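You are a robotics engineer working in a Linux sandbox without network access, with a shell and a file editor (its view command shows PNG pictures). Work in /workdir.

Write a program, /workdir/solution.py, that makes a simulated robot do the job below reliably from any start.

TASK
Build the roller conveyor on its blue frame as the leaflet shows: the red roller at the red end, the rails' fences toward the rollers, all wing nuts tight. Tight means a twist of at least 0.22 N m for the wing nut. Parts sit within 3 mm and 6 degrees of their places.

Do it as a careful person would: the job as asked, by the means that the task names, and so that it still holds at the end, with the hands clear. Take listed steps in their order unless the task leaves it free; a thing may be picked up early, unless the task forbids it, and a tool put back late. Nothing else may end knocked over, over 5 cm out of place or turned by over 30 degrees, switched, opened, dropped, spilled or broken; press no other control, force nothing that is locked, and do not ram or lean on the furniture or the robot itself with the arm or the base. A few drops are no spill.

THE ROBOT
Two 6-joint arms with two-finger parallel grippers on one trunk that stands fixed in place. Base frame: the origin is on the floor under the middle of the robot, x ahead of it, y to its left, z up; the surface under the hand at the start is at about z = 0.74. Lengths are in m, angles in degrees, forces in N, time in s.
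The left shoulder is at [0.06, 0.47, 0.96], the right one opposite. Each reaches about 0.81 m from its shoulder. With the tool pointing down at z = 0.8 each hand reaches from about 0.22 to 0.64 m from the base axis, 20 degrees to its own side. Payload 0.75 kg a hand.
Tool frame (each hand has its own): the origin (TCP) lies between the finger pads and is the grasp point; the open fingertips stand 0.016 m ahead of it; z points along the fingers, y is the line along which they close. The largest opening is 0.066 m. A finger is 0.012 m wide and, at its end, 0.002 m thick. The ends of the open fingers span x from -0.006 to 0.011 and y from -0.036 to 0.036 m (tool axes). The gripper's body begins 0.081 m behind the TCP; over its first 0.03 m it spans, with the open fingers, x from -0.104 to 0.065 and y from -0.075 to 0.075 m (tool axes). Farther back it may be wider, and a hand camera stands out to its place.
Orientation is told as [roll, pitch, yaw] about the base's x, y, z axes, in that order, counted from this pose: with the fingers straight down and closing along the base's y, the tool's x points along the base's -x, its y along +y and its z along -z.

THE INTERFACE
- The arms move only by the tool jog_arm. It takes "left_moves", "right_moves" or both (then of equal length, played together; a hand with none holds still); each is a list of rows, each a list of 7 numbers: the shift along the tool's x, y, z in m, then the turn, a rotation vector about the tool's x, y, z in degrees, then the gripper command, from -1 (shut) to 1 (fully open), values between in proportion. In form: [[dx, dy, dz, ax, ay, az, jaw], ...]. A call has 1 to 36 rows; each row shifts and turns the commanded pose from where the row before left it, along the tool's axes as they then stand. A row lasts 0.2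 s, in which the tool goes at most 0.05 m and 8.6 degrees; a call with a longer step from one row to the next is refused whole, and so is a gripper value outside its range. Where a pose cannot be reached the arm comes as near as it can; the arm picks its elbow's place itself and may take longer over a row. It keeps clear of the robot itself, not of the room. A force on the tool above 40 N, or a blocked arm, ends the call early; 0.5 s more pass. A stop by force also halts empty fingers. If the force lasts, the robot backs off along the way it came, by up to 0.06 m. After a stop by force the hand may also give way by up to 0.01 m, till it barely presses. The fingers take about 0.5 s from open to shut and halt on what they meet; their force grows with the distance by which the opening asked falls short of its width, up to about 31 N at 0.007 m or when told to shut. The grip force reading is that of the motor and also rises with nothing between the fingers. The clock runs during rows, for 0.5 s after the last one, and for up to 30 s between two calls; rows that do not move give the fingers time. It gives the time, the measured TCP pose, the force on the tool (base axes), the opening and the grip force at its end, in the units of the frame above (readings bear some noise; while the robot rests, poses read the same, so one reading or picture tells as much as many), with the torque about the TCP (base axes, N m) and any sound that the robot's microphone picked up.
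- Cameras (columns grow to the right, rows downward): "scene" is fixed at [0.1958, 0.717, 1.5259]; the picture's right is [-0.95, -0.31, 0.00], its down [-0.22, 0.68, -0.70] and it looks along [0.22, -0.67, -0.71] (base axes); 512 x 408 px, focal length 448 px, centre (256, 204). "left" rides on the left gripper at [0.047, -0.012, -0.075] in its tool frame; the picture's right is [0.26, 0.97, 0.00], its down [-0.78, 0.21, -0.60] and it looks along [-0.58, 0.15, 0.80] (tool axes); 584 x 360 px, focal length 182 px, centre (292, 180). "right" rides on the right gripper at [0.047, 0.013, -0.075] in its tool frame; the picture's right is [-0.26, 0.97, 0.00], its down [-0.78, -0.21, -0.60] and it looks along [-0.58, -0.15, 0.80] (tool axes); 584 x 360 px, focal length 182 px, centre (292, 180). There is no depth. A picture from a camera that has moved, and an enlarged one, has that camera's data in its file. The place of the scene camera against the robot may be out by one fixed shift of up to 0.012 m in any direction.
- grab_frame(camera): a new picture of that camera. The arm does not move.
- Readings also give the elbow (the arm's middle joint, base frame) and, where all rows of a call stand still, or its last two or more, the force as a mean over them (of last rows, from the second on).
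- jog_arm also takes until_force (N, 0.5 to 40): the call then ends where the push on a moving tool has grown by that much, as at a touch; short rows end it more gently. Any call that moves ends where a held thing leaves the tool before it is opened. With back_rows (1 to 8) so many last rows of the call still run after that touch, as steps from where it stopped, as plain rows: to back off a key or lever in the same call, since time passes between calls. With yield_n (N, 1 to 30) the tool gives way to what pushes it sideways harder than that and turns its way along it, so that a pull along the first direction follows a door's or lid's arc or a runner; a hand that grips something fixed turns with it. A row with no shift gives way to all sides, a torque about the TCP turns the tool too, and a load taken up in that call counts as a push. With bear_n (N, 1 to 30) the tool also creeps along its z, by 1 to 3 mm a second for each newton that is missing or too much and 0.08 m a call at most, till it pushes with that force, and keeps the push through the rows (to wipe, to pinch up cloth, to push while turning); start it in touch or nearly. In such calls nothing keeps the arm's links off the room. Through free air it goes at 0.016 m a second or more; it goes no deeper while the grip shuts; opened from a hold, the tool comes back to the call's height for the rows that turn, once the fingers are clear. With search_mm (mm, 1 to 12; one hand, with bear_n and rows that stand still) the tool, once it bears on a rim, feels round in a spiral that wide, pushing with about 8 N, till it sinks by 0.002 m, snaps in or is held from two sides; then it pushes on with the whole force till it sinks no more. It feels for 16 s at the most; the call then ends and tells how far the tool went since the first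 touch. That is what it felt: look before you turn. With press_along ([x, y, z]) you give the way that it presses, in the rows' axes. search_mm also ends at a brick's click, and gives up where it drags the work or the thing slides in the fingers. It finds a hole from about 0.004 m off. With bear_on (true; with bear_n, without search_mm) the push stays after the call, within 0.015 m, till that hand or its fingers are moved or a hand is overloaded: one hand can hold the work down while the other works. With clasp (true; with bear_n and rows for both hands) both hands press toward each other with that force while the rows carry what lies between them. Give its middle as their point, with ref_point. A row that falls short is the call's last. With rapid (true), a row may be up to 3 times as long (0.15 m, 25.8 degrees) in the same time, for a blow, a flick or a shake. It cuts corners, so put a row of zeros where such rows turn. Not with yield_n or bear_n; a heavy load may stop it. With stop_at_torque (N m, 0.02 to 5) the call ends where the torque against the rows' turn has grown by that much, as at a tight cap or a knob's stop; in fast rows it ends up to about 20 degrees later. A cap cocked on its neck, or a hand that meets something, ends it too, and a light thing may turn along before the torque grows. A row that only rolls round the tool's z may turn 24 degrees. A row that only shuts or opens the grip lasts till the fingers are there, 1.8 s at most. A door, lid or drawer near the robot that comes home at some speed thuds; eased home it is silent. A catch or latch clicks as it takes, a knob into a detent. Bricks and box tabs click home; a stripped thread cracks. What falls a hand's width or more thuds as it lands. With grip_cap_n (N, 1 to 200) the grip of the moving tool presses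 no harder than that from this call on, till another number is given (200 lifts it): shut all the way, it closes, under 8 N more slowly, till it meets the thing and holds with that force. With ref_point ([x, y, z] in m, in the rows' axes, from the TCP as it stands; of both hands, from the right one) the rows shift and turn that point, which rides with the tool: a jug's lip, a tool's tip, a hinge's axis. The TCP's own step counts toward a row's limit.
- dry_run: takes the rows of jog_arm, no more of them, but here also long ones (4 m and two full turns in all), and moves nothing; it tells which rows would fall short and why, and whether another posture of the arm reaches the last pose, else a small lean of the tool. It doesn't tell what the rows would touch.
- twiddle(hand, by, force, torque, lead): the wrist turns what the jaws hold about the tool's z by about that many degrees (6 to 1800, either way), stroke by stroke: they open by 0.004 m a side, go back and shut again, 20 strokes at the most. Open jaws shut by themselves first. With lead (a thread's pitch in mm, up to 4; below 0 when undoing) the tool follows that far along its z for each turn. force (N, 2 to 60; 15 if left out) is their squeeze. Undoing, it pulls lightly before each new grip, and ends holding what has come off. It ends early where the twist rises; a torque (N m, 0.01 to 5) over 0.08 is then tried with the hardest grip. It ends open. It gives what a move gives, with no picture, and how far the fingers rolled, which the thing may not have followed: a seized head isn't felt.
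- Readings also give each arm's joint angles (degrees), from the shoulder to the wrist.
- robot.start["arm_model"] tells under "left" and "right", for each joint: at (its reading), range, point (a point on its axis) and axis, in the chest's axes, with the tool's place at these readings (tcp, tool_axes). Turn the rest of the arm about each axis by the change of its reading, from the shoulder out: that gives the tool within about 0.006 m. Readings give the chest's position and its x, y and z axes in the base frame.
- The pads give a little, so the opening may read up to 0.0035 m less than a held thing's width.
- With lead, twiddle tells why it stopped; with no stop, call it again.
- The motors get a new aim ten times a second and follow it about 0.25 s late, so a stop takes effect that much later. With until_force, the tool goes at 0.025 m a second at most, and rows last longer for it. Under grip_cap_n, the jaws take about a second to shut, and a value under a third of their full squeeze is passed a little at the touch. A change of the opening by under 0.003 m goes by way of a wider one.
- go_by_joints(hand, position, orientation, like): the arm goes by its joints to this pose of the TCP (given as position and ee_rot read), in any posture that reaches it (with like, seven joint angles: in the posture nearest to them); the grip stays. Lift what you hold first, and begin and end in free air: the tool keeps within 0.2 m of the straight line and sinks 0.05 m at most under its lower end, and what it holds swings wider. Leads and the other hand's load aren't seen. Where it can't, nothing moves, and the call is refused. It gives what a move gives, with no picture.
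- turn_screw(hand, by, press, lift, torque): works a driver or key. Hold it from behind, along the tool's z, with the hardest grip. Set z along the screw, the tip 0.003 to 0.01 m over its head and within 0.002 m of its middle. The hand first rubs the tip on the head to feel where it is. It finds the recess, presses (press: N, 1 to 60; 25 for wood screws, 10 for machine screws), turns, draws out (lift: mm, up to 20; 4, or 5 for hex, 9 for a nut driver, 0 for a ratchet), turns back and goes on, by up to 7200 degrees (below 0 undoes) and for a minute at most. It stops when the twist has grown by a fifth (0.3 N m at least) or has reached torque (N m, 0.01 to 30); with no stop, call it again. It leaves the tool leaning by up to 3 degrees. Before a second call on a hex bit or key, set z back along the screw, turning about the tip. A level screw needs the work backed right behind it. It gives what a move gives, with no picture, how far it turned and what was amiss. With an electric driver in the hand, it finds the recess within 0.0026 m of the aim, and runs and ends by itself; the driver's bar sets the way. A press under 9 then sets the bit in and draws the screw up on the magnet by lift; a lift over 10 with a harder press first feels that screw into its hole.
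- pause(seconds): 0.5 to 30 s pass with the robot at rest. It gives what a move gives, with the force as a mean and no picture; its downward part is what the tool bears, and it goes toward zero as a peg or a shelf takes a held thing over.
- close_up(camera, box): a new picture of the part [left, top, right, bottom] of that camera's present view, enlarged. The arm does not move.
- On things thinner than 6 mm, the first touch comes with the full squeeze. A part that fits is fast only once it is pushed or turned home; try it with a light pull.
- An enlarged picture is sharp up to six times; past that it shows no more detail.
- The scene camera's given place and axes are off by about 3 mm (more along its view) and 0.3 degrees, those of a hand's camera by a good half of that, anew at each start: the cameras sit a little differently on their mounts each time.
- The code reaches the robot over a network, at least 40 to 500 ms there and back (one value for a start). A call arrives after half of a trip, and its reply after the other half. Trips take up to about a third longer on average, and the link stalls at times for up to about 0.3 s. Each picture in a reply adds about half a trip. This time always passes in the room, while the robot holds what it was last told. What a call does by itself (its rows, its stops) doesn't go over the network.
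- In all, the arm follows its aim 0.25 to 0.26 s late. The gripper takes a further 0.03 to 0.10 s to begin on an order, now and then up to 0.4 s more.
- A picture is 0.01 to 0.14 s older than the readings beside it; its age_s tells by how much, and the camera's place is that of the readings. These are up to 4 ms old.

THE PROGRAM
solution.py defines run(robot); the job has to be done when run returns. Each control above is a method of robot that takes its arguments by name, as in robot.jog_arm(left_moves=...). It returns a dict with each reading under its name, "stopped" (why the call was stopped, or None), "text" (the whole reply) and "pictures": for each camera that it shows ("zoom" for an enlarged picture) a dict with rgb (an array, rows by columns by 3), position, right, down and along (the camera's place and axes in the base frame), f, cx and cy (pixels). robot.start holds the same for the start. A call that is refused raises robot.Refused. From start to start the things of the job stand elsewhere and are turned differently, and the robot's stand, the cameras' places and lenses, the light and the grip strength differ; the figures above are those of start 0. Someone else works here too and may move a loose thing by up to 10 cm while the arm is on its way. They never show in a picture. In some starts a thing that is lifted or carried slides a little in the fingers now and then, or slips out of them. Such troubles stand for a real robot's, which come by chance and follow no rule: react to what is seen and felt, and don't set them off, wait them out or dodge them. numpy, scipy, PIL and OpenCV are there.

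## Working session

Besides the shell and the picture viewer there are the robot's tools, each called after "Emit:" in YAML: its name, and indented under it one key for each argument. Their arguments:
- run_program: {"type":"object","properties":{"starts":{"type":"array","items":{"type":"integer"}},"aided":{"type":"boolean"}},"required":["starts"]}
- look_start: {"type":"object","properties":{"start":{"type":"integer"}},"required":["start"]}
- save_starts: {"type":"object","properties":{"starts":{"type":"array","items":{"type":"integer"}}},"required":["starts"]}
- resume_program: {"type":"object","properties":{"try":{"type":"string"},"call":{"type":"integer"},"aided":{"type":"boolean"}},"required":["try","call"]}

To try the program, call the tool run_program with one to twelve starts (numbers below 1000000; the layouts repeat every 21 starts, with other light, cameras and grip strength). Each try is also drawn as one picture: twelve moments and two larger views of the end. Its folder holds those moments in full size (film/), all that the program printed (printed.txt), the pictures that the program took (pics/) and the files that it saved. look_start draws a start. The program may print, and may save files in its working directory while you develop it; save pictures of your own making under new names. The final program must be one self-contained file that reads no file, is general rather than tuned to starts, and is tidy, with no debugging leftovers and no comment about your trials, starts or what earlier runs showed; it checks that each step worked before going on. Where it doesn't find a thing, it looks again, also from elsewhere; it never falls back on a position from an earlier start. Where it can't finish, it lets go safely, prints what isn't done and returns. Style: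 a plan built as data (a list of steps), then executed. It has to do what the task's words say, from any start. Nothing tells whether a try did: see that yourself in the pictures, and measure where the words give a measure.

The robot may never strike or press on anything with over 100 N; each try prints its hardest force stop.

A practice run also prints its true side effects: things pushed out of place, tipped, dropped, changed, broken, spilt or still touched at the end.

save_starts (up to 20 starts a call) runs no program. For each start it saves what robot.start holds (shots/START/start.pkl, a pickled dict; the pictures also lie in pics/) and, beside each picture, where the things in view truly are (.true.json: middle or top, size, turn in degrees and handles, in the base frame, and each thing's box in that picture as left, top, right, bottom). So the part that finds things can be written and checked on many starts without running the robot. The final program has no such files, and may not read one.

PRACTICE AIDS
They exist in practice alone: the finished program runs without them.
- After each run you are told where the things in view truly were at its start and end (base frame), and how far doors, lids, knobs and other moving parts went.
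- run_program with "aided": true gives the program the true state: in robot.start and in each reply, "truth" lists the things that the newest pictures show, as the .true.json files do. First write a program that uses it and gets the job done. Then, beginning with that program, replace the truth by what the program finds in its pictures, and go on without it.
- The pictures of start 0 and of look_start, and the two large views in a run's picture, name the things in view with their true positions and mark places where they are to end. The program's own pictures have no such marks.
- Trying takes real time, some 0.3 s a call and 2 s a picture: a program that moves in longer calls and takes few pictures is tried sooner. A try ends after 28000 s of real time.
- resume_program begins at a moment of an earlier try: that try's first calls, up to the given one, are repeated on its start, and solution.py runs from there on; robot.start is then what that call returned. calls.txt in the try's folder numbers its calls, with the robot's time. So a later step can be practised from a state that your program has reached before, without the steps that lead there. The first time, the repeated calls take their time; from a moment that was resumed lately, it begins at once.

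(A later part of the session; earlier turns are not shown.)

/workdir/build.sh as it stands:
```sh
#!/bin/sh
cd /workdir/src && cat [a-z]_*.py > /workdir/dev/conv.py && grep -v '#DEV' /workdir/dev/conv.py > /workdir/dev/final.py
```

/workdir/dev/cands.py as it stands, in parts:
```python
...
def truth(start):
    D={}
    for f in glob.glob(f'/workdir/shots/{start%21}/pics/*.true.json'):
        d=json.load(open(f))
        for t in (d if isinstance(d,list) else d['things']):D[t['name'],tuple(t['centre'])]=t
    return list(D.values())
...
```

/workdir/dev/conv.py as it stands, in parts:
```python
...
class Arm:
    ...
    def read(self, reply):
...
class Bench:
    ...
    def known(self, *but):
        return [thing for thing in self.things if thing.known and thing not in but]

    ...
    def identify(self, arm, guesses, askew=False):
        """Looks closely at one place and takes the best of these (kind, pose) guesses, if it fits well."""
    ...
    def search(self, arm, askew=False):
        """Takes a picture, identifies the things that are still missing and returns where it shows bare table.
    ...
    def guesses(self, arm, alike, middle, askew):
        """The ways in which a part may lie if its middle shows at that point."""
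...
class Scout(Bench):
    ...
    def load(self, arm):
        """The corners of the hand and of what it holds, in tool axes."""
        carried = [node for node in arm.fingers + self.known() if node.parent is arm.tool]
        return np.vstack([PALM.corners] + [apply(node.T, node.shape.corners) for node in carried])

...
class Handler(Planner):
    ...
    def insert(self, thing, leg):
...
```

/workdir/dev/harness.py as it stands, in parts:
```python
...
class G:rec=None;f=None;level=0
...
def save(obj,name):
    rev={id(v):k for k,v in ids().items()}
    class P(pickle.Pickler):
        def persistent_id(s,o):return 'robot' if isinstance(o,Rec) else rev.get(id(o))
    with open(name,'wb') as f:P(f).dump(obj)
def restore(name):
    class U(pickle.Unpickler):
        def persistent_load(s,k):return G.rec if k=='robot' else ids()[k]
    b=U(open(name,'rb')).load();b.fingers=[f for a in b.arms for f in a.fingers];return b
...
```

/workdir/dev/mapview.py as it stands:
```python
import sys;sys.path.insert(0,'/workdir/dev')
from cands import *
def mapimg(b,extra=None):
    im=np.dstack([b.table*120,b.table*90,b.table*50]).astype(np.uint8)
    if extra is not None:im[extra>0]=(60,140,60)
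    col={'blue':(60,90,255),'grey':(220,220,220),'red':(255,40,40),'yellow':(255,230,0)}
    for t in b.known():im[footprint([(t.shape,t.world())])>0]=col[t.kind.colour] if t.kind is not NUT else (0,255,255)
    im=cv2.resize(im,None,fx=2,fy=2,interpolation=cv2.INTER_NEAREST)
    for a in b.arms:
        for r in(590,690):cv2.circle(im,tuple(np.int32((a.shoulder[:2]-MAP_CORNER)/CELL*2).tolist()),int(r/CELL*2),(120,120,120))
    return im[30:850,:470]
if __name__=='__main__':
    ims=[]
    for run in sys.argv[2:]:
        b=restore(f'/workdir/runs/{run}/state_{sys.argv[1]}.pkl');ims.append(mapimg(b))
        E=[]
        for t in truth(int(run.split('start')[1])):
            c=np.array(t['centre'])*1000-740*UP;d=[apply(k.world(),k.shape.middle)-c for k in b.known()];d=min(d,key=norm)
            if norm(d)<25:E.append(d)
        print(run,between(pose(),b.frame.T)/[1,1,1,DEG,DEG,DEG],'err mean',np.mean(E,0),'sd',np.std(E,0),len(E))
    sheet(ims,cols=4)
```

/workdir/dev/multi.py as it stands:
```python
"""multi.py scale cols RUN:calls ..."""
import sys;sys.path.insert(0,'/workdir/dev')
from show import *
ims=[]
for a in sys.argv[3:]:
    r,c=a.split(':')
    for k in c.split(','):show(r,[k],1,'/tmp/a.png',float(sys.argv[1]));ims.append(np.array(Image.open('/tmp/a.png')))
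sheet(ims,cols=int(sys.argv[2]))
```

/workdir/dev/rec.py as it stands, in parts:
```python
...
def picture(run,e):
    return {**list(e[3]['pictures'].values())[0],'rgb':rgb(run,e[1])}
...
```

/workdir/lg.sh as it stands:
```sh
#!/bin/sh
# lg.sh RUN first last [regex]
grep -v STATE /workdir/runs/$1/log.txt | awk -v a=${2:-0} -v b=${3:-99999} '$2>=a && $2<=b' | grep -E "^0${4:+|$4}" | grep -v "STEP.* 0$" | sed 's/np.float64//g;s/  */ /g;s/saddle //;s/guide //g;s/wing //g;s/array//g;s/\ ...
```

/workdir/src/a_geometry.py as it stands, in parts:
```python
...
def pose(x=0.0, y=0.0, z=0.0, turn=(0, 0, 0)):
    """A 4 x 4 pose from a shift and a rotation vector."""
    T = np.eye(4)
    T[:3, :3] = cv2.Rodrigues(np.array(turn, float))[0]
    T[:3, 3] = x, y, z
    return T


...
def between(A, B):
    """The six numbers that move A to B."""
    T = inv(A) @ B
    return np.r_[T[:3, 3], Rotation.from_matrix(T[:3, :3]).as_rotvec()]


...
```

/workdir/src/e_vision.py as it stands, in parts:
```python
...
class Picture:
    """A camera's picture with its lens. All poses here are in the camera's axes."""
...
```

```bash
cd /workdir && ./lg.sh 024_start50 | cut -c1-200 | tail -22; export OMP_NUM_THREADS=1 OPENBLAS_NUM_THREADS=1; ./build.sh; cd dev; python mapview.py 0 024_start50 024_start23 024_start37; cp /tmp/m.png /tmp/m1.png;  python mapview.py end 024_start50 024_start23 024_start37; python - <<E
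from PIL import Image
a,b=Image.open('/tmp/m1.png'),Image.open('/tmp/m.png')
W=Image.new('RGB',(a.width*2,a.height));W.paste(a,(0,0));W.paste(b,(a.width,0));W.resize((W.width//2,W.height//2),Image.LANCZOS).save('/tmp/m.png')
E
```

```text
943 1785s TROUBLE no rail can be brought to its place
943 1785s STEP 16 put a rail over its studs 1
945 1793s draw 0 strain [0.02] [0] []
945 1793s draw 0 strain [0.02] [0] []
945 1793s draw 0 strain [0.02] [0] []
945 1793s draw 0 strain [0.02] [0] []
945 1793s draw 0 strain [0.02] [0] []
945 1793s TROUBLE no rail can be brought to its place
945 1793s STEP 16 put a rail over its studs 2
947 1799s draw 0 strain [0.02] [0] []
947 1799s draw 0 strain [0.02] [0] []
947 1799s draw 0 strain [0.02] [0] []
947 1799s draw 0 strain [0.02] [0] []
947 1799s draw 0 strain [0.02] [0] []
947 1799s TROUBLE no rail can be brought to its place
947 1799s STEP 16 put a rail over its studs 3
949 1804s draw 0 strain [0.02] [0] []
949 1804s draw 0 strain [0.02] [0] []
949 1804s draw 0 strain [0.02] [0] []
949 1804s draw 0 strain [0.02] [0] []
949 1804s draw 0 strain [0.02] [0] []
949 1804s TROUBLE no rail can be brought to its place
024_start50 [452.56 167.88  -0.06   0.08  -0.02  -0.3 ] err mean [-9.55 -1.9   0.03] sd [2.35 1.59 0.74] 15
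024_start23 [512.06  64.8   -0.06   0.01   0.01  -0.9 ] err mean [ 1.34 -2.37 -0.17] sd [3.52 1.91 0.18] 16
024_start37 [508.92 115.69  -0.06   0.12  -0.03  -0.18] err mean [-1.82 -4.33 -0.17] sd [2.95 0.67 0.19] 16
024_start50 [369.85 170.51   0.13   0.15  -0.34  -1.85] err mean [-10.39  -4.57   0.  ] sd [0. 0. 0.] 1
024_start23 [496.26  63.64   0.04  -0.05  -0.1   -3.42] err mean nan sd nan 0
024_start37 [333.27 120.85   0.81  -0.04  -0.1   -2.11] err mean nan sd nan 0
numpy/_core/fromnumeric.py:3860: RuntimeWarning: Mean of empty slice.
  return _methods._mean(a, axis=axis, dtype=dtype,
numpy/_core/_methods.py:144: RuntimeWarning: invalid value encountered in scalar divide
  ret = ret.dtype.type(ret / rcount)
numpy/_core/_methods.py:222: RuntimeWarning: Degrees of freedom <= 0 for slice
  ret = _var(a, axis=axis, dtype=dtype, out=out, ddof=ddof,
numpy/_core/_methods.py:180: RuntimeWarning: invalid value encountered in divide
  arrmean = um.true_divide(arrmean, div, out=arrmean,
numpy/_core/_methods.py:214: RuntimeWarning: invalid value encountered in scalar divide
  ret = ret.dtype.type(ret / rcount)
```

View /tmp/m.png

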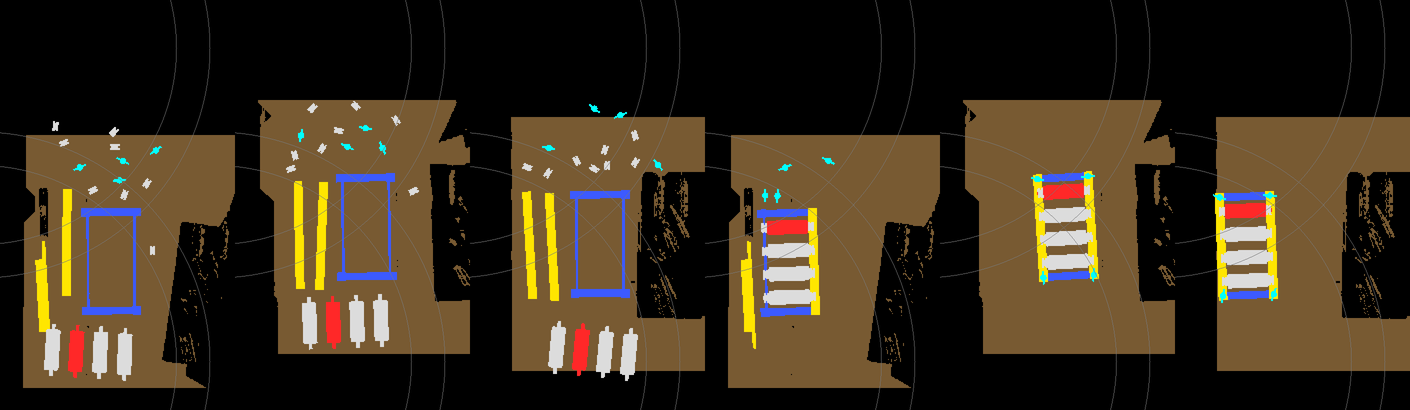

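```bash
cd /workdir && ./lg.sh 024_start50 0 320 "identify" | grep -i rail; ls runs/024_start50 | head -20; cat dev/cands.py | head -30; python - <<E
import sys;sys.path.insert(0,'dev')
from cands import *
for t in truth(8):
    if 'rail' in t['name'] or 'roller' in t['name']:print(t)
b=restore('/workdir/runs/024_start50/state_0.pkl')
for t in b.known():
    if t.kind is RAIL:print(between(pose(),t.T)/[1,1,1,DEG,DEG,DEG])
E
```

```text
150 447s identify rail [315 105 0] up [0 0 1] [0.99 0.99 0.99] sh 0.98 other 0.41 12
151 447s identify rail [246 102 0] up [0 0 1] [0.94 0.95 0.95] sh 0.38 other 0.38 12
152 447s identify rail [339.46 277.13 11.85] up [0 -1 0] [0.22 0.22 0.23] sh 0.75 other 0.18 12
226 652s identify rail [246 102 0] up [0 0 1] [0.95 0.96 0.96] sh 0.38 other 0.41 12
227 652s identify rail [239.91 278.43 11.85] up [0 -1 0] [0.21 0.25 0.25] sh 1.00 other 0.18 12
228 652s identify rail [255.45 40.97 11.85] up [0 -1 0] [0.28 0.37 0.37] sh 0.35 other 0.13 12
266 742s identify rail [255 165 0] up [0 0 1] [0.72 0.72 0.72] sh 0.09 other 0.56 12
267 742s identify rail [258.35 268.6 11.09] up [0.09 -0.97 -0.2 ] [0.39 0.43 0.8 ] sh 0.44 other 0.43 12
316 829s draw -80 strain [0.05] [inf] [('rail', ([319., 111]), ([570., 360]))]
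316 829s pick rail [319 111 0] left cost 0.07 lean 0 w 3 to [570 360 0]
calls.pkl
calls.txt
film
film.png
log.txt
pics
printed.txt
solution.py
state_0.pkl
state_1.pkl
state_10.pkl
state_11.pkl
state_12.pkl
state_13.pkl
state_14.pkl
state_15.pkl
state_2.pkl
state_3.pkl
state_4.pkl
state_5.pkl
import sys;sys.path.insert(0,'/workdir/dev')
from show import *
import json,glob
def truth(start):
    D={}
    for f in glob.glob(f'/workdir/shots/{start%21}/pics/*.true.json'):
        d=json.load(open(f))
        for t in (d if isinstance(d,list) else d['things']):D[t['name'],tuple(t['centre'])]=t
    return list(D.values())
def surveyviews(run):
    b=restore(f'/workdir/runs/{run}/state_survey.pkl');L=load(run)
    for e in L:
        if e[0]=='jog_arm':last=e[3]
        if e[0]=='grab_frame':
            arm=[a for a in b.arms if a.name==e[2]['camera']][0];arm.read(last)
            yield b,arm,Picture(picture(run,e)),e[1]
if __name__=='__main__':
    ims=[]
    for b,arm,p,n in list(surveyviews(sys.argv[1]))[3:10]:
        if n not in map(int,sys.argv[2].split(',')):print(n);continue
        c=p.colours();ov=lambda im,h=10:b.overhead(arm,p,im,h)
        row=[np.dstack([ov(p.rgb[...,k]) for k in range(3)]),np.dstack([ov(c['grey'])*255,ov(c['wood'])*128,ov(c['grey'])*255])]
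        ims+=[cv2.resize(np.uint8(r[40:260,20:220]),None,fx=2.5,fy=2.5,interpolation=cv2.INTER_NEAREST) for r in row]
    sheet(ims,cols=4)
    print([(t['name'],t['centre'][:2]) for t in truth(int(sys.argv[1].split('start')[1])) if 'nut' in t['name']])
{'name': 'steel roller', 'centre': [0.282, 0.435, 0.775], 'size': [0.04, 0.156, 0.04], 'yaw': 4.0, 'tilt': 0, 'foot_top_z': [0.755, 0.795], 'box': [394, 82, 476, 113]}
{'name': 'steel roller', 'centre': [0.498, 0.449, 0.775], 'size': [0.04, 0.156, 0.04], 'yaw': 4.0, 'tilt': 0, 'foot_top_z': [0.755, 0.795]}
{'name': 'steel roller', 'centre': [0.426, 0.444, 0.775], 'size': [0.04, 0.156, 0.04], 'yaw': 4.0, 'tilt': 0, 'foot_top_z': [0.755, 0.795], 'box': [369, 155, 434, 177]}
{'name': 'brake roller', 'centre': [0.354, 0.439, 0.775], 'size': [0.04, 0.156, 0.04], 'yaw': 4.0, 'tilt': 0, 'foot_top_z': [0.755, 0.795], 'box': [380, 122, 453, 148]}
{'name': 'guide rail', 'centre': [0.326, 0.112, 0.755], 'size': [0.32, 0.024, 0.03], 'yaw': -89.0, 'tilt': 0, 'foot_top_z': [0.74, 0.77], 'box': [171, 66, 341, 108]}
{'name': 'guide rail', 'centre': [0.257, 0.11, 0.755], 'size': [0.32, 0.024, 0.03], 'yaw': 90.0, 'tilt': 0, 'foot_top_z': [0.74, 0.77], 'box': [162, 12, 352, 71]}
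[318.73 110.83   0.04  -0.06  -0.07  90.73]
[259.2  268.57  27.18 -76.09 -77.28  56.95]
```

```bash
cd /workdir && cat dev/retrack.py dev/guess.py; cat src/e_*.py
```

```text
"""retrack.py regex RUN... : tracks again from the recorded expected poses"""
import sys;sys.path.insert(0,'/workdir/dev')
from asm import *
import collections
R=collections.defaultdict(list)
for run in sys.argv[2:]:
    L=load(run);pics={e[1]:e for e in L if e[0] in('grab_frame','close_up')}
    for e in L:
        if e[0]=='fit' and (e[2]['kind']!='frame' or e[1]<260) and e[2]['quality']>.4 and re.search(sys.argv[1],e[2]['kind']):
            n=e[1];k=e[2];p=Picture(picture(run,pics[n]));sh=SHAPES[k['kind']];T=k['T'];bl=[(SHAPES[s],T) for s,T in k['blockers']]
            key='id' if 'identify' in k['tag'] else 'held' if k.get('held') else 'free'
            s=p.track(sh,T,variances({'id':(6,2,1,1,1,1),'held':(.5,.2,.5,.6,1,.6),'free':(1.3,1.3,.5,.3,.3,1)}[key]),bl,.78,2)
            R[(k['kind'],key)].append((k['quality'],s.quality,between(T,s.T)[0],run[9:],n))
for key,v in sorted(R.items()):
    a=np.array([x[:3] for x in v])
    print(key,len(v),'old',np.percentile(a[:,0],[2,10,50]),'new',np.percentile(a[:,1],[2,10,50]))
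    f=lambda j:'%.2f>%.2f dx%.1f %s:%d'%v[j]
    print('  worse',[f(j) for j in np.argsort(a[:,1]-a[:,0])[:7] if v[j][1]<.6])
    print('  moved',[f(j) for j in np.argsort(-abs(a[:,2]))[:5] if abs(v[j][2])>1])
"""guess.py RUN...: first guesses for rails on the recorded survey pictures against the final belief"""
import sys;sys.path.insert(0,'/workdir/dev')
from show import *
G.level=-1
class B(Builder):
    def snap(s,arm,*a):return s.pic
    def identify(s,arm,guesses,askew=False):
        T=guesses[1][1];R=min(s.rails,key=lambda R:abs((inv(R)@T)[1,3]));d=(inv(R)@T)[:2,3]
        s.txt+=' (%d %d)'%tuple(d)
for run in sys.argv[1:]:
    b=restore(f'/workdir/runs/{run}/state_0.pkl');b.__class__=B;b.txt=''
    b.rails=[t.T for t in b.things if t.kind is RAIL]
    for t in b.things:t.known=t.kind is not RAIL
    end=int([l for l in open(f'/workdir/runs/{run}/log.txt') if 'STATE 0' in l][0].split()[1])
    for e in load(run):
        if e[1]>end:break
        if e[0]=='jog_arm':
            arm=b.arms['left_moves' in e[2]];arm.read(e[3])
        if e[0]=='grab_frame':
            b.pic=Picture(picture(run,e));b.search(b.arms[e[2]['camera']=='left'])
    print(run,b.txt,flush=True)

# ---------------------------------------------------------------- pictures

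Sighting = namedtuple("Sighting", "quality T information share")


def sample(image, pixels):
    return cv2.remap(image, np.ascontiguousarray(pixels, np.float32), None, cv2.INTER_LINEAR,
                     borderMode=cv2.BORDER_REPLICATE)


def fill(mask, outlines, grown=0):
    """Paints the convex hulls of sets of pixels, widened by that many pixels."""
    for pixels in outlines:
        hull = cv2.convexHull(np.int32(np.clip(pixels, -1e4, 1e4) * 8))
        cv2.fillConvexPoly(mask, hull, 1, shift=3)
        if grown >= 1:
            cv2.polylines(mask, [hull], True, 1, int(2 * grown), shift=3)
    return mask


class Picture:
    """A camera's picture with its lens. All poses here are in the camera's axes."""

    def __init__(self, picture):
        self.rgb, self.f = np.float32(picture["rgb"]), picture["f"]
        self.centre = np.array([picture["cx"], picture["cy"]]) - 0.5
        self.size = np.array(self.rgb.shape[1::-1])
        self.layers = {}

    def pixels(self, points):
        return points[..., :2] / np.maximum(points[..., 2:], 1) * self.f + self.centre

    def shows(self, points):
        pixels = self.pixels(points)
        return ((pixels > 3) & (pixels < self.size - 4)).all(-1) & (points[..., 2] > 10)

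    def tones(self):
        """Brightness, redness and blueness, in logarithms."""
        r, g, b = cv2.split(np.log(cv2.GaussianBlur(self.rgb, (0, 0), 0.7) + 12))
        return (r + g + b) / 3, r - g, b - g

    def layer(self, scale):
        """The image to find edges in: plain colours at the finest scale, mostly hue at the coarser ones."""
        if scale not in self.layers:
            image = self.rgb if scale == 1 else cv2.merge(self.tones()) * np.float32([70, 160, 160])
            self.layers[scale] = cv2.GaussianBlur(image, (0, 0), 0.7 * scale)
        return self.layers[scale]

    def colours(self):
        """How much each pixel looks like each material, judged against the table's own colour."""
        light, red, blue = self.tones()
        wood = (red > 0.1) & (red < 0.6) & (blue < -0.2) & (blue > -2.6 * red)
        if wood.sum() < 500:
            return dict.fromkeys(("blue", "red", "yellow", "wood", "grey"), 0 * light)
        red, blue = red / np.median(red[wood]), blue / np.median(blue[wood])
        lit = ramp(light - np.median(light[wood]), -1.2, -0.8)
        found = {"blue": ramp(blue, -0.3, -0.6) * ramp(red, -0.4, -0.8) * lit,
                 "red": ramp(red, 1.8, 2.5),
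                 "yellow": ramp(blue - red, 0.55, 0.9) * ramp(blue, 0.9, 1.2)}
        found["wood"] = ramp(abs(blue - red), 0.6, 0.4) * ramp(blue + red, 1.2, 1.5) * (1 - found["red"])
        odd = abs(light - cv2.medianBlur(np.uint8(40 * light), 31) / np.float32(40))
        found["grey"] = (np.maximum(ramp(blue + red, 1.7, 1.1), ramp(odd, 0.25, 0.6))
                         * (1 - found["blue"]) * (1 - found["red"]) * (1 - found["yellow"]))
        return found

    def silhouette(self, bodies, grown=0):
        outlines = [apply(T, solid) for shape, T in bodies for solid in shape.solids]
        return fill(np.zeros(self.rgb.shape[:2], np.float32),
                    [self.pixels(points) for points in outlines if points[:, 2].min() > 5], grown)

    def outline(self, shape, T, blockers):
        """The shape's edge points that can be seen, how plainly each should show, and what share is not hidden."""
        eye, points = inv(T)[:3, 3], apply(T, shape.points)
        view = unit(eye - shape.points)
        a, b = (shape.face1 * view).sum(1), (shape.face2 * view).sum(1)
        contour = (a > 0) != (b > 0)
        index = np.flatnonzero(contour | (shape.sharp & (a > 0.12) & (b > 0.12)))
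        index = facing = index[~shape.hides(shape.points[index], eye, -0.05)]
        index = index[self.shows(points[index])]
        for other, place in blockers:
            middle = apply(place, other.middle)
            near = index[norm(np.cross(unit(points[index]), middle)) < other.radius + 2]
            if len(near):
                back = inv(place)
                index = np.setdiff1d(index, near[other.hides(apply(back, points[near]), back[:3, 3], 0.4)], True)
        beside = shape.points[index] + 0.5 * (shape.face1[index] + shape.face2[index])
        free = contour[index] & ~shape.hides(eye + 5 * (beside - eye), eye, 0)
        plainness = (0.3 + 0.7 * free) * norm(np.cross(shape.along[index], view[index]))
        return index, plainness, len(index) / len(facing)

    def project(self, shape, T, index):
        """The edge points' pixels, the edges' normals, and how a move of the shape shifts them along these."""
        points = apply(T, shape.points[index])
        normals = unit(np.cross(points, shape.along[index] @ T[:3, :3].T)[:, :2])
        slope = np.c_[normals, -(normals * points[:, :2]).sum(1) / points[:, 2]] * self.f / points[:, 2:] @ T[:3, :3]
        return self.pixels(points), normals, np.c_[slope, np.cross(shape.points[index], slope)]

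    def edges(self, pixels, normals, scale, reach):
        """How far along each normal the likeliest edge lies, in pixels, and whether there is one."""
        steps = np.arange(-reach - 2, reach + 3)
        across = pixels[:, None] + normals[:, None] * steps[:, None] * scale
        aside = normals[:, None, ::-1] * [1.5 * scale, -1.5 * scale]
        profile = sum(sample(self.layer(scale), across + side * aside) for side in (-1, 0, 1)) / 3
        contrast = norm(profile[:, 2:] - profile[:, :-2])
        before, here, after = contrast[:, :-2], contrast[:, 1:-1], contrast[:, 2:]
        peak = (here > before) & (here >= after) & (here > 8)
        best = np.arange(len(peak)), (peak * np.sqrt(here) * np.exp(-0.8 * (steps[2:-2] / reach) ** 2)).argmax(1)
        a, b, c = before[best], here[best], after[best]
        return scale * (steps[2:-2][best[1]] + peak[best] * (a - c) / np.minimum(2 * (a - 2 * b + c), -1e-6)), peak[best]

    def contrast(self, pixels, normals, scale):
        ahead, behind = (sample(self.layer(scale), pixels + side * scale * normals) for side in BOTH)
        return np.sqrt(norm(ahead - behind))

    def slide(self, shape, T, blockers, reach):
        """T swung about the camera, by up to `reach` pixels, to where its outline lies on edges."""
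        index = self.outline(shape, T, blockers)[0]
        if len(index) < 10:
            return T
        pixels, normals, _ = self.project(shape, T, index[::len(index) // 120 + 1])
        scale = 1.5 if reach < 15 else 3 if reach < 45 else 6
        steps = np.arange(-round(reach / scale), round(reach / scale) + 1) * scale
        shifts = np.array(list(product(steps, steps)))
        contrast = self.contrast(pixels + shifts[:, None], normals, scale).sum(1)
        shift = shifts[(contrast * (1 - 0.1 * (norm(shifts) / reach) ** 2)).argmax()]
        middle = pixels.mean(0) - self.centre
        return swing(np.r_[middle, self.f], np.r_[middle + shift, self.f]) @ T

    def slide_lengthwise(self, shape, T, blockers, reach):
        """T shifted along the shape, by up to `reach` mm, to where its ends lie on edges."""
        index, plainness, _ = self.outline(shape, T, blockers)
        crosswise = shape.crosswise[index]
        if crosswise.sum() < 8:
            return T
        poses = [T @ pose(*shape.lengthwise * x) for x in np.linspace(-reach, reach, 81)]
        pixels = self.pixels(np.array([apply(there, shape.points[index[crosswise]]) for there in poses]))
        contrast = self.contrast(pixels, self.project(shape, T, index[crosswise])[1], 1.5)
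        return poses[(contrast @ plainness[crosswise]).argmax()]

    def fit(self, shape, T, blockers, expected, cov, scales):
        """Pulls the shape's outline from T onto the picture's edges, coarse to fine.

        The quality is the share of the outline that ends on edges. A long part must match with its ends too.
        """
        prior = np.linalg.inv(cov)
        for scale, reach in [(scale, 4) for scale in scales] + [(1, 3), (1, 2)]:
            index, plainness, share = self.outline(shape, T, blockers)
            if len(index) < 15:
                return Sighting(0, T, None, 0)
            for _ in range(2):
                pixels, normals, J = self.project(shape, T, index)
                offset, found = self.edges(pixels, normals, scale, reach)
                pull, step = prior @ between(T, expected), np.zeros(6)
                for _ in range(4):
                    miss = (offset - J @ step) / (scale * reach)
                    weight = found / (1 + (miss / 0.3) ** 2) ** 2 / (0.6 * scale * reach) ** 2
                    information = J.T * weight @ J
                    step = np.linalg.solve(information + prior, J.T @ (weight * offset) + pull)
                T = moved(T, step)
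        tolerance = 0.7 + shape.rounding * self.f / apply(T, shape.points[index])[:, 2]
        floor = variances([0.1] * 3 + [6 / shape.radius] * 3)
        depth = (inv(T)[:3, 3] - shape.middle) * 0.1 / shape.radius
        floor[:3, :3] += np.outer(depth, depth)
        information = np.linalg.solve(np.eye(6) + information @ floor, information)
        on_edge = found & (abs(offset - J @ step) < tolerance)
        quality = np.average(on_edge, weights=plainness)
        ends = plainness * shape.crosswise[index]
        return Sighting(min(quality, 1.4 * (ends @ on_edge + 6 * quality) / (ends.sum() + 6)), T, information, share)

    def track(self, shape, expected, cov, blockers, enough, tries):
        """Finds a shape near its expected pose, starting from other likely poses while the fit is poor."""
        index, _, share = self.outline(shape, expected, blockers)
        if len(index) < 20:
            return Sighting(0, expected, None, 0)
        J = self.project(shape, expected, index)[2]
        doubt = np.sqrt(((J @ cov) * J).sum(1).mean())
        scales = [scale for scale in (6, 3, 1.5) if scale < min(doubt, 0.05 * shape.radius * self.f / norm(expected[:3, 3]))]
        draws = np.random.default_rng(0).multivariate_normal(np.zeros(6), cov, tries - 1)
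        best = None
        for draw in [np.zeros(6), *draws]:
            T = moved(expected, draw)
            if doubt > 2:
                T = self.slide(shape, T, blockers, min(3 * doubt, 90))
            seen = self.fit(shape, T, blockers, expected, cov, scales)
            if shape.crosswise.any() and seen.quality < 0.85:
                T = self.slide_lengthwise(shape, seen.T, blockers, 2 + 5 * np.sqrt(np.diag(cov)[:3] @ shape.lengthwise))
                seen = max(seen, self.fit(shape, T, blockers, expected, cov, scales[-1:]), key=lambda seen: seen.quality)
            seen = seen._replace(quality=seen.quality * min(1, 1.2 * seen.share / share))
            if best is None or seen.quality > best.quality:
                best = seen
            if best.quality > enough:
                break
        return best
```

```bash
cd /workdir && export OMP_NUM_THREADS=1 OPENBLAS_NUM_THREADS=1; cat > /tmp/t.py <<E
import sys;sys.path.insert(0,'/workdir/dev')
from show import *
G.level=1
run='024_start50'
class B(Builder):
    def snap(s,arm,*a):return s.pic
for n in (151,226,266):
    b=restore(f'/workdir/runs/{run}/state_0.pkl');b.__class__=B
    r=[t for t in b.things if t.kind is RAIL][1];r.known=False
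    for e in load(run):
        if e[0]=='jog_arm':
            arm=b.arms['left_moves' in e[2]];arm.read(e[3])
        if e[1]==n and e[0] in('close_up','grab_frame'):
            b.pic=Picture(picture(run,e));arm=b.arms[e[2]['camera']=='left'];print(e[0],e[2])
            b.identify(arm,b.guesses(arm,(RAIL,),pose(246,102,12)@rz(np.pi/2),False));print(r.known,between(pose(),r.T)/[1,1,1,DEG,DEG,DEG]);break
E
python /tmp/t.py; python dev/multi.py 1 2 024_start50:151,226,266,267
```

```text
close_up {'camera': 'left', 'box': [316.7269938537736, 45.81822178121466, 441.5052082405269, 122.7362991429119]}
  identify guide rail [246.29 102.02   0.  ] up [0. 0. 1.] [0.94 0.95 0.95] sh 0.38 other 0 6
False [259.2  268.57  27.18 -76.09 -77.28  56.95]
close_up {'camera': 'left', 'box': [315.98035526259076, 44.84203802087292, 441.8209181568766, 122.41498775022721]}
  identify guide rail [246.3  102.04   0.  ] up [0. 0. 1.] [0.96 0.96 0.97] sh 0.38 other 0 6
False [259.2  268.57  27.18 -76.09 -77.28  56.95]
close_up {'camera': 'right', 'box': [468.0112878037698, 90.67415941804259, 568.0125967229073, 152.31880190244246]}
  identify guide rail [247.86  99.75   0.  ] up [0. 0. 1.] [0.62 0.62 0.62] sh 0.15 other 0 6
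False [259.2  268.57  27.18 -76.09 -77.28  56.95]
```

View /tmp/m.png

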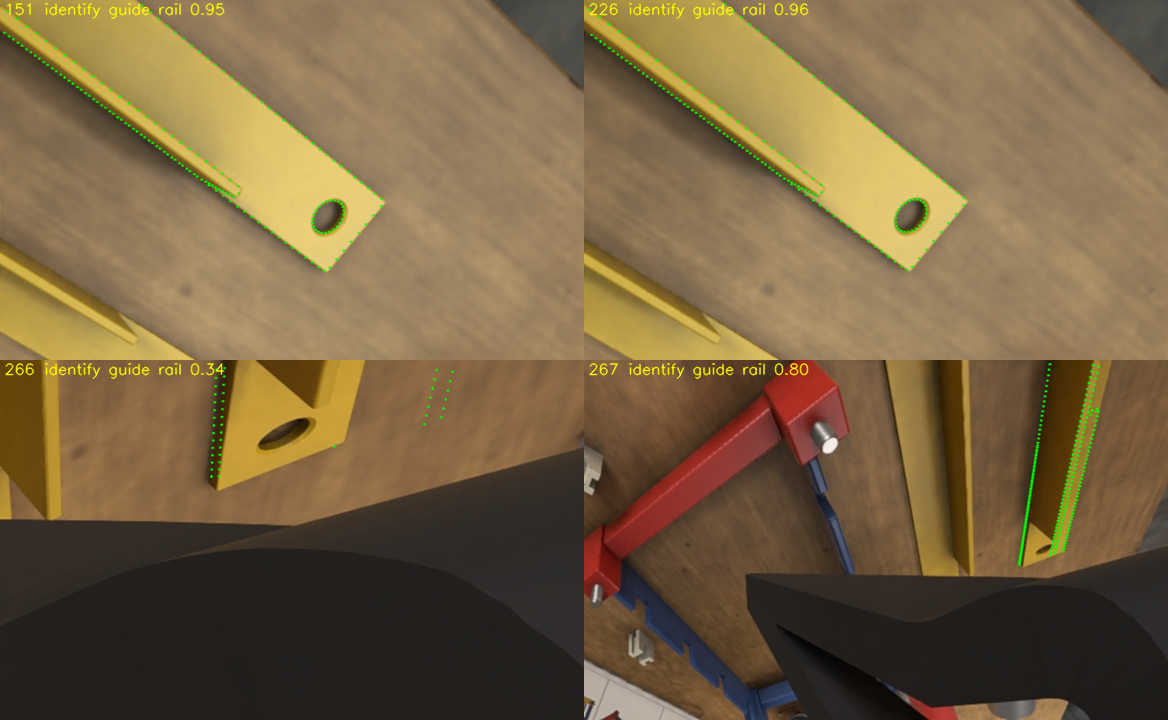

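```bash
cd /workdir && sed -n 1,140p src/a_geometry.py; cat src/c_*.py
```

```text
"""Builds the roller conveyor on its blue frame with two arms and their hand cameras.

Lengths are in mm and angles in radians. Places are in the base frame, with z = 0 on the table.
"""
from collections import namedtuple
from itertools import product

import cv2
import numpy as np
from scipy.spatial import ConvexHull
from scipy.spatial.transform import Rotation

DEG = np.pi / 180
TABLE_Z = 740.0
UP = np.array([0.0, 0.0, 1.0])


class Trouble(Exception):
    """Something did not work out; the step that met it may be tried again."""


# ---------------------------------------------------------------- poses

def pose(x=0.0, y=0.0, z=0.0, turn=(0, 0, 0)):
    """A 4 x 4 pose from a shift and a rotation vector."""
    T = np.eye(4)
    T[:3, :3] = cv2.Rodrigues(np.array(turn, float))[0]
    T[:3, 3] = x, y, z
    return T


def rx(angle):
    return pose(turn=(angle, 0, 0))


def ry(angle):
    return pose(turn=(0, angle, 0))


def rz(angle):
    return pose(turn=(0, 0, angle))


def inv(T):
    back = np.eye(4)
    back[:3, :3] = T[:3, :3].T
    back[:3, 3] = -T[:3, 3] @ T[:3, :3]
    return back


def apply(T, points):
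    return np.asarray(points) @ T[:3, :3].T + T[:3, 3]


def moved(T, by):
    """T shifted by by[:3] and turned by by[3:], both in its own axes."""
    return T @ pose(*by[:3], turn=by[3:])


def between(A, B):
    """The six numbers that move A to B."""
    T = inv(A) @ B
    return np.r_[T[:3, 3], Rotation.from_matrix(T[:3, :3]).as_rotvec()]


def raised(T, height):
    return pose(z=height) @ T


def norm(v):
    return np.linalg.norm(v, axis=-1)


def unit(v):
    return v / (norm(v)[..., None] + 1e-12)


def swing(a, b):
    """The shortest turn that takes direction a to direction b."""
    axis = np.cross(a, b)
    return pose(turn=unit(axis) * np.arctan2(norm(axis), np.dot(a, b)))


def adjoint(T):
    """Maps a small motion in the axes of T to the same motion about the world's origin."""
    A = np.zeros((6, 6))
    A[:3, :3] = A[3:, 3:] = T[:3, :3]
    A[:3, 3:] = np.cross(T[:3, 3], T[:3, :3].T).T
    return A


def ramp(value, zero, one):
    return np.clip((value - zero) / (one - zero), 0, 1)


# ---------------------------------------------------------------- shapes

class Shape:
    """A union of convex solids, with sample points along its edges and along rims that are drawn on it."""

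    def __init__(self, solids, spacing, rims=(), exact_above=-np.inf, rounding=0.1):
        self.solids, self.rounding = [np.array(solid, float) for solid in solids], rounding
        self.corners = np.vstack(self.solids)
        self.middle = (self.corners.min(0) + self.corners.max(0)) / 2
        self.radius = norm(self.corners - self.middle).max()
        self.lengthwise = np.eye(3)[np.ptp(self.corners, axis=0).argmax()]
        self.planes, rows = [], []
        for solid in self.solids:
            hull = ConvexHull(solid)
            self.planes.append(np.hsplit(np.unique(hull.equations.round(6), axis=0), [3]))
            for (i, k), j in np.ndenumerate(hull.neighbors):
                n1, n2 = hull.equations[[i, j], :3]
                if j > i and n1 @ n2 < 0.9995:
                    a, b = solid[np.delete(hull.simplices[i], k)]
                    count = max(1, round(norm(b - a) / spacing))
                    rows += [(a + (b - a) * (m + 0.5) / count, unit(b - a), n1, n2) for m in range(count)]
        for rim in map(np.array, rims):
            face = unit(np.cross(rim[1] - rim[0], rim[2] - rim[1]))
            rows += [((a + b) / 2, unit(b - a), face, face) for a, b in zip(rim, np.roll(rim, 1, 0))]
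        rows = np.array([row for row in rows if row[0][2] > exact_above])
        for face in (2, 3):
            rows = rows[self.distance(rows[:, 0] + 0.2 * rows[:, face]) > 0.05]
        self.points, self.along, self.face1, self.face2 = rows.transpose(1, 0, 2)
        self.outposts = self.points[np.unique((self.points / 4).round(), axis=0, return_index=True)[1]]
        bend = (self.face1 * self.face2).sum(1)
        self.sharp = (bend < 0.75) | (bend > 0.9999)
        self.crosswise = (abs(self.along @ self.lengthwise) < 0.8) & (self.radius > 70)

    def distance(self, points):
        """A lower bound of each point's distance from the shape; below zero inside it."""
        return np.min([(normals @ points.T + offsets).max(0) for normals, offsets in self.planes], 0)

    def hides(self, points, eye, grown):
        """Which points lie behind the shape, made thicker by `grown`, as seen from the eye."""
        rays, hidden = (eye - points).T, np.zeros(len(points), bool)
        for normals, offsets in self.planes:
            height = normals @ eye + offsets[:, 0] - grown
            nearness = normals / height[:, None] @ rays
            hidden |= nearness[height > 0].min(0, initial=np.inf) > nearness[height < 0].max(0, initial=1)
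        return hidden

# ---------------------------------------------------------------- where things are

class Belief:
    """A Kalman filter over the joints' offsets, the cameras' mounts and the poses of all things."""

    def __init__(self):
        self.nodes, self.cov = [], np.zeros((0, 0))

    def add(self, node):
        self.nodes.append(node)
        self.cov = np.pad(self.cov, (0, 6))
        return slice(len(self.cov) - 6, len(self.cov))

    def blur(self, node, cov, kept=1.0):
        """Keeps that share of what is known about the node and adds doubt."""
        self.cov[node.slot] *= kept
        self.cov[:, node.slot] *= kept
        self.cov[node.slot, node.slot] += cov

    def predict(self, camera, node):
        """The node's pose in the camera's axes, its derivative by the state and its covariance."""
        T = node.world()
        A = adjoint(inv(T)) @ (node.motions() - camera.motions())
        return inv(camera.world()) @ T, A, A @ self.cov @ A.T

    def update(self, camera, node, seen, information):
        """Takes in that the camera has seen the node at that pose."""
        done = np.zeros(len(self.cov))
        for _ in range(3):
            T, A, S = self.predict(camera, node)
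            gain = self.cov @ A.T @ information @ np.linalg.inv(S @ information + np.eye(6))
            change = gain @ (between(T, seen) + A @ done) - done
            done += change
            for other in self.nodes:
                other.nudge(change[other.slot])
        self.cov -= gain @ (A @ self.cov)
        self.cov = (self.cov + self.cov.T) / 2


def variances(spread):
    """A covariance from three deviations in mm and three in degrees."""
    return np.diag((np.array(spread) * [1, 1, 1, DEG, DEG, DEG]) ** 2)


class Node:
    """An uncertain pose, fixed to its parent or, with none, to the table."""

    def __init__(self, belief, parent=None, T=None, spread=0.0, shape=None):
        self.belief, self.slot, self.shape = belief, belief.add(self), shape
        self.put(parent, pose() if T is None else T, spread)

    def put(self, parent, T, spread):
        self.parent, self.T = parent, T
        self.loosen(spread, kept=0)

    def loosen(self, spread, kept=1.0):
        """Adds doubt, given in the parent's axes."""
        B = np.kron(np.eye(2), self.T[:3, :3].T)
        self.belief.blur(self, B @ variances(spread) @ B.T, kept)

    def world(self):
        return self.parent.world() @ self.T if self.parent else self.T

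    def motions(self):
        J = self.parent.motions() if self.parent else np.zeros((6, len(self.belief.cov)))
        J[:, self.slot] = self.own_motions()
        return J

    def own_motions(self):
        return adjoint(self.world())

    def nudge(self, by):
        self.T = moved(self.T, by)
```

```bash
cd /workdir && python - <<'E'
import re,glob,collections,numpy as np
R=collections.defaultdict(list)
for f in glob.glob('runs/02[24]_*/log.txt'):
    for l in open(f):
        m=re.search(r'identify (\w+ \w+) .*\] \[(.*?)\] sh (\S+) other (\S+) (\d+)',l)
        if m and float(m[3])>0.4:
            R[m[1],int(m[5])>30].append(float(m[2].split()[-1]))
for k,v in sorted(R.items()):
    print(k,len(v),dict(zip(np.arange(50,100,5).tolist(),np.histogram(v,np.arange(.5,1.01,.05))[0].tolist())))
E
```

```text
('guide rail', False) 84 {50: 2, 55: 7, 60: 2, 65: 3, 70: 1, 75: 1, 80: 2, 85: 7, 90: 21, 95: 14}
('guide rail', True) 4 {50: 1, 55: 1, 60: 1, 65: 0, 70: 0, 75: 0, 80: 0, 85: 0, 90: 0, 95: 0}
('red roller', False) 34 {50: 1, 55: 1, 60: 2, 65: 0, 70: 1, 75: 8, 80: 6, 85: 6, 90: 4, 95: 0}
('red roller', True) 17 {50: 0, 55: 0, 60: 0, 65: 0, 70: 1, 75: 0, 80: 0, 85: 0, 90: 0, 95: 0}
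('saddle bush', False) 362 {50: 5, 55: 4, 60: 0, 65: 0, 70: 6, 75: 10, 80: 34, 85: 75, 90: 71, 95: 18}
('saddle bush', True) 49 {50: 0, 55: 2, 60: 0, 65: 0, 70: 0, 75: 0, 80: 2, 85: 10, 90: 9, 95: 0}
('steel roller', False) 1015 {50: 9, 55: 3, 60: 1, 65: 5, 70: 2, 75: 7, 80: 20, 85: 28, 90: 9, 95: 1}
('steel roller', True) 11 {50: 1, 55: 1, 60: 0, 65: 0, 70: 0, 75: 0, 80: 0, 85: 0, 90: 0, 95: 0}
('wing nut', False) 208 {50: 2, 55: 3, 60: 1, 65: 0, 70: 7, 75: 15, 80: 35, 85: 28, 90: 10, 95: 0}
('wing nut', True) 24 {50: 0, 55: 1, 60: 0, 65: 2, 70: 0, 75: 1, 80: 2, 85: 0, 90: 1, 95: 1}
```

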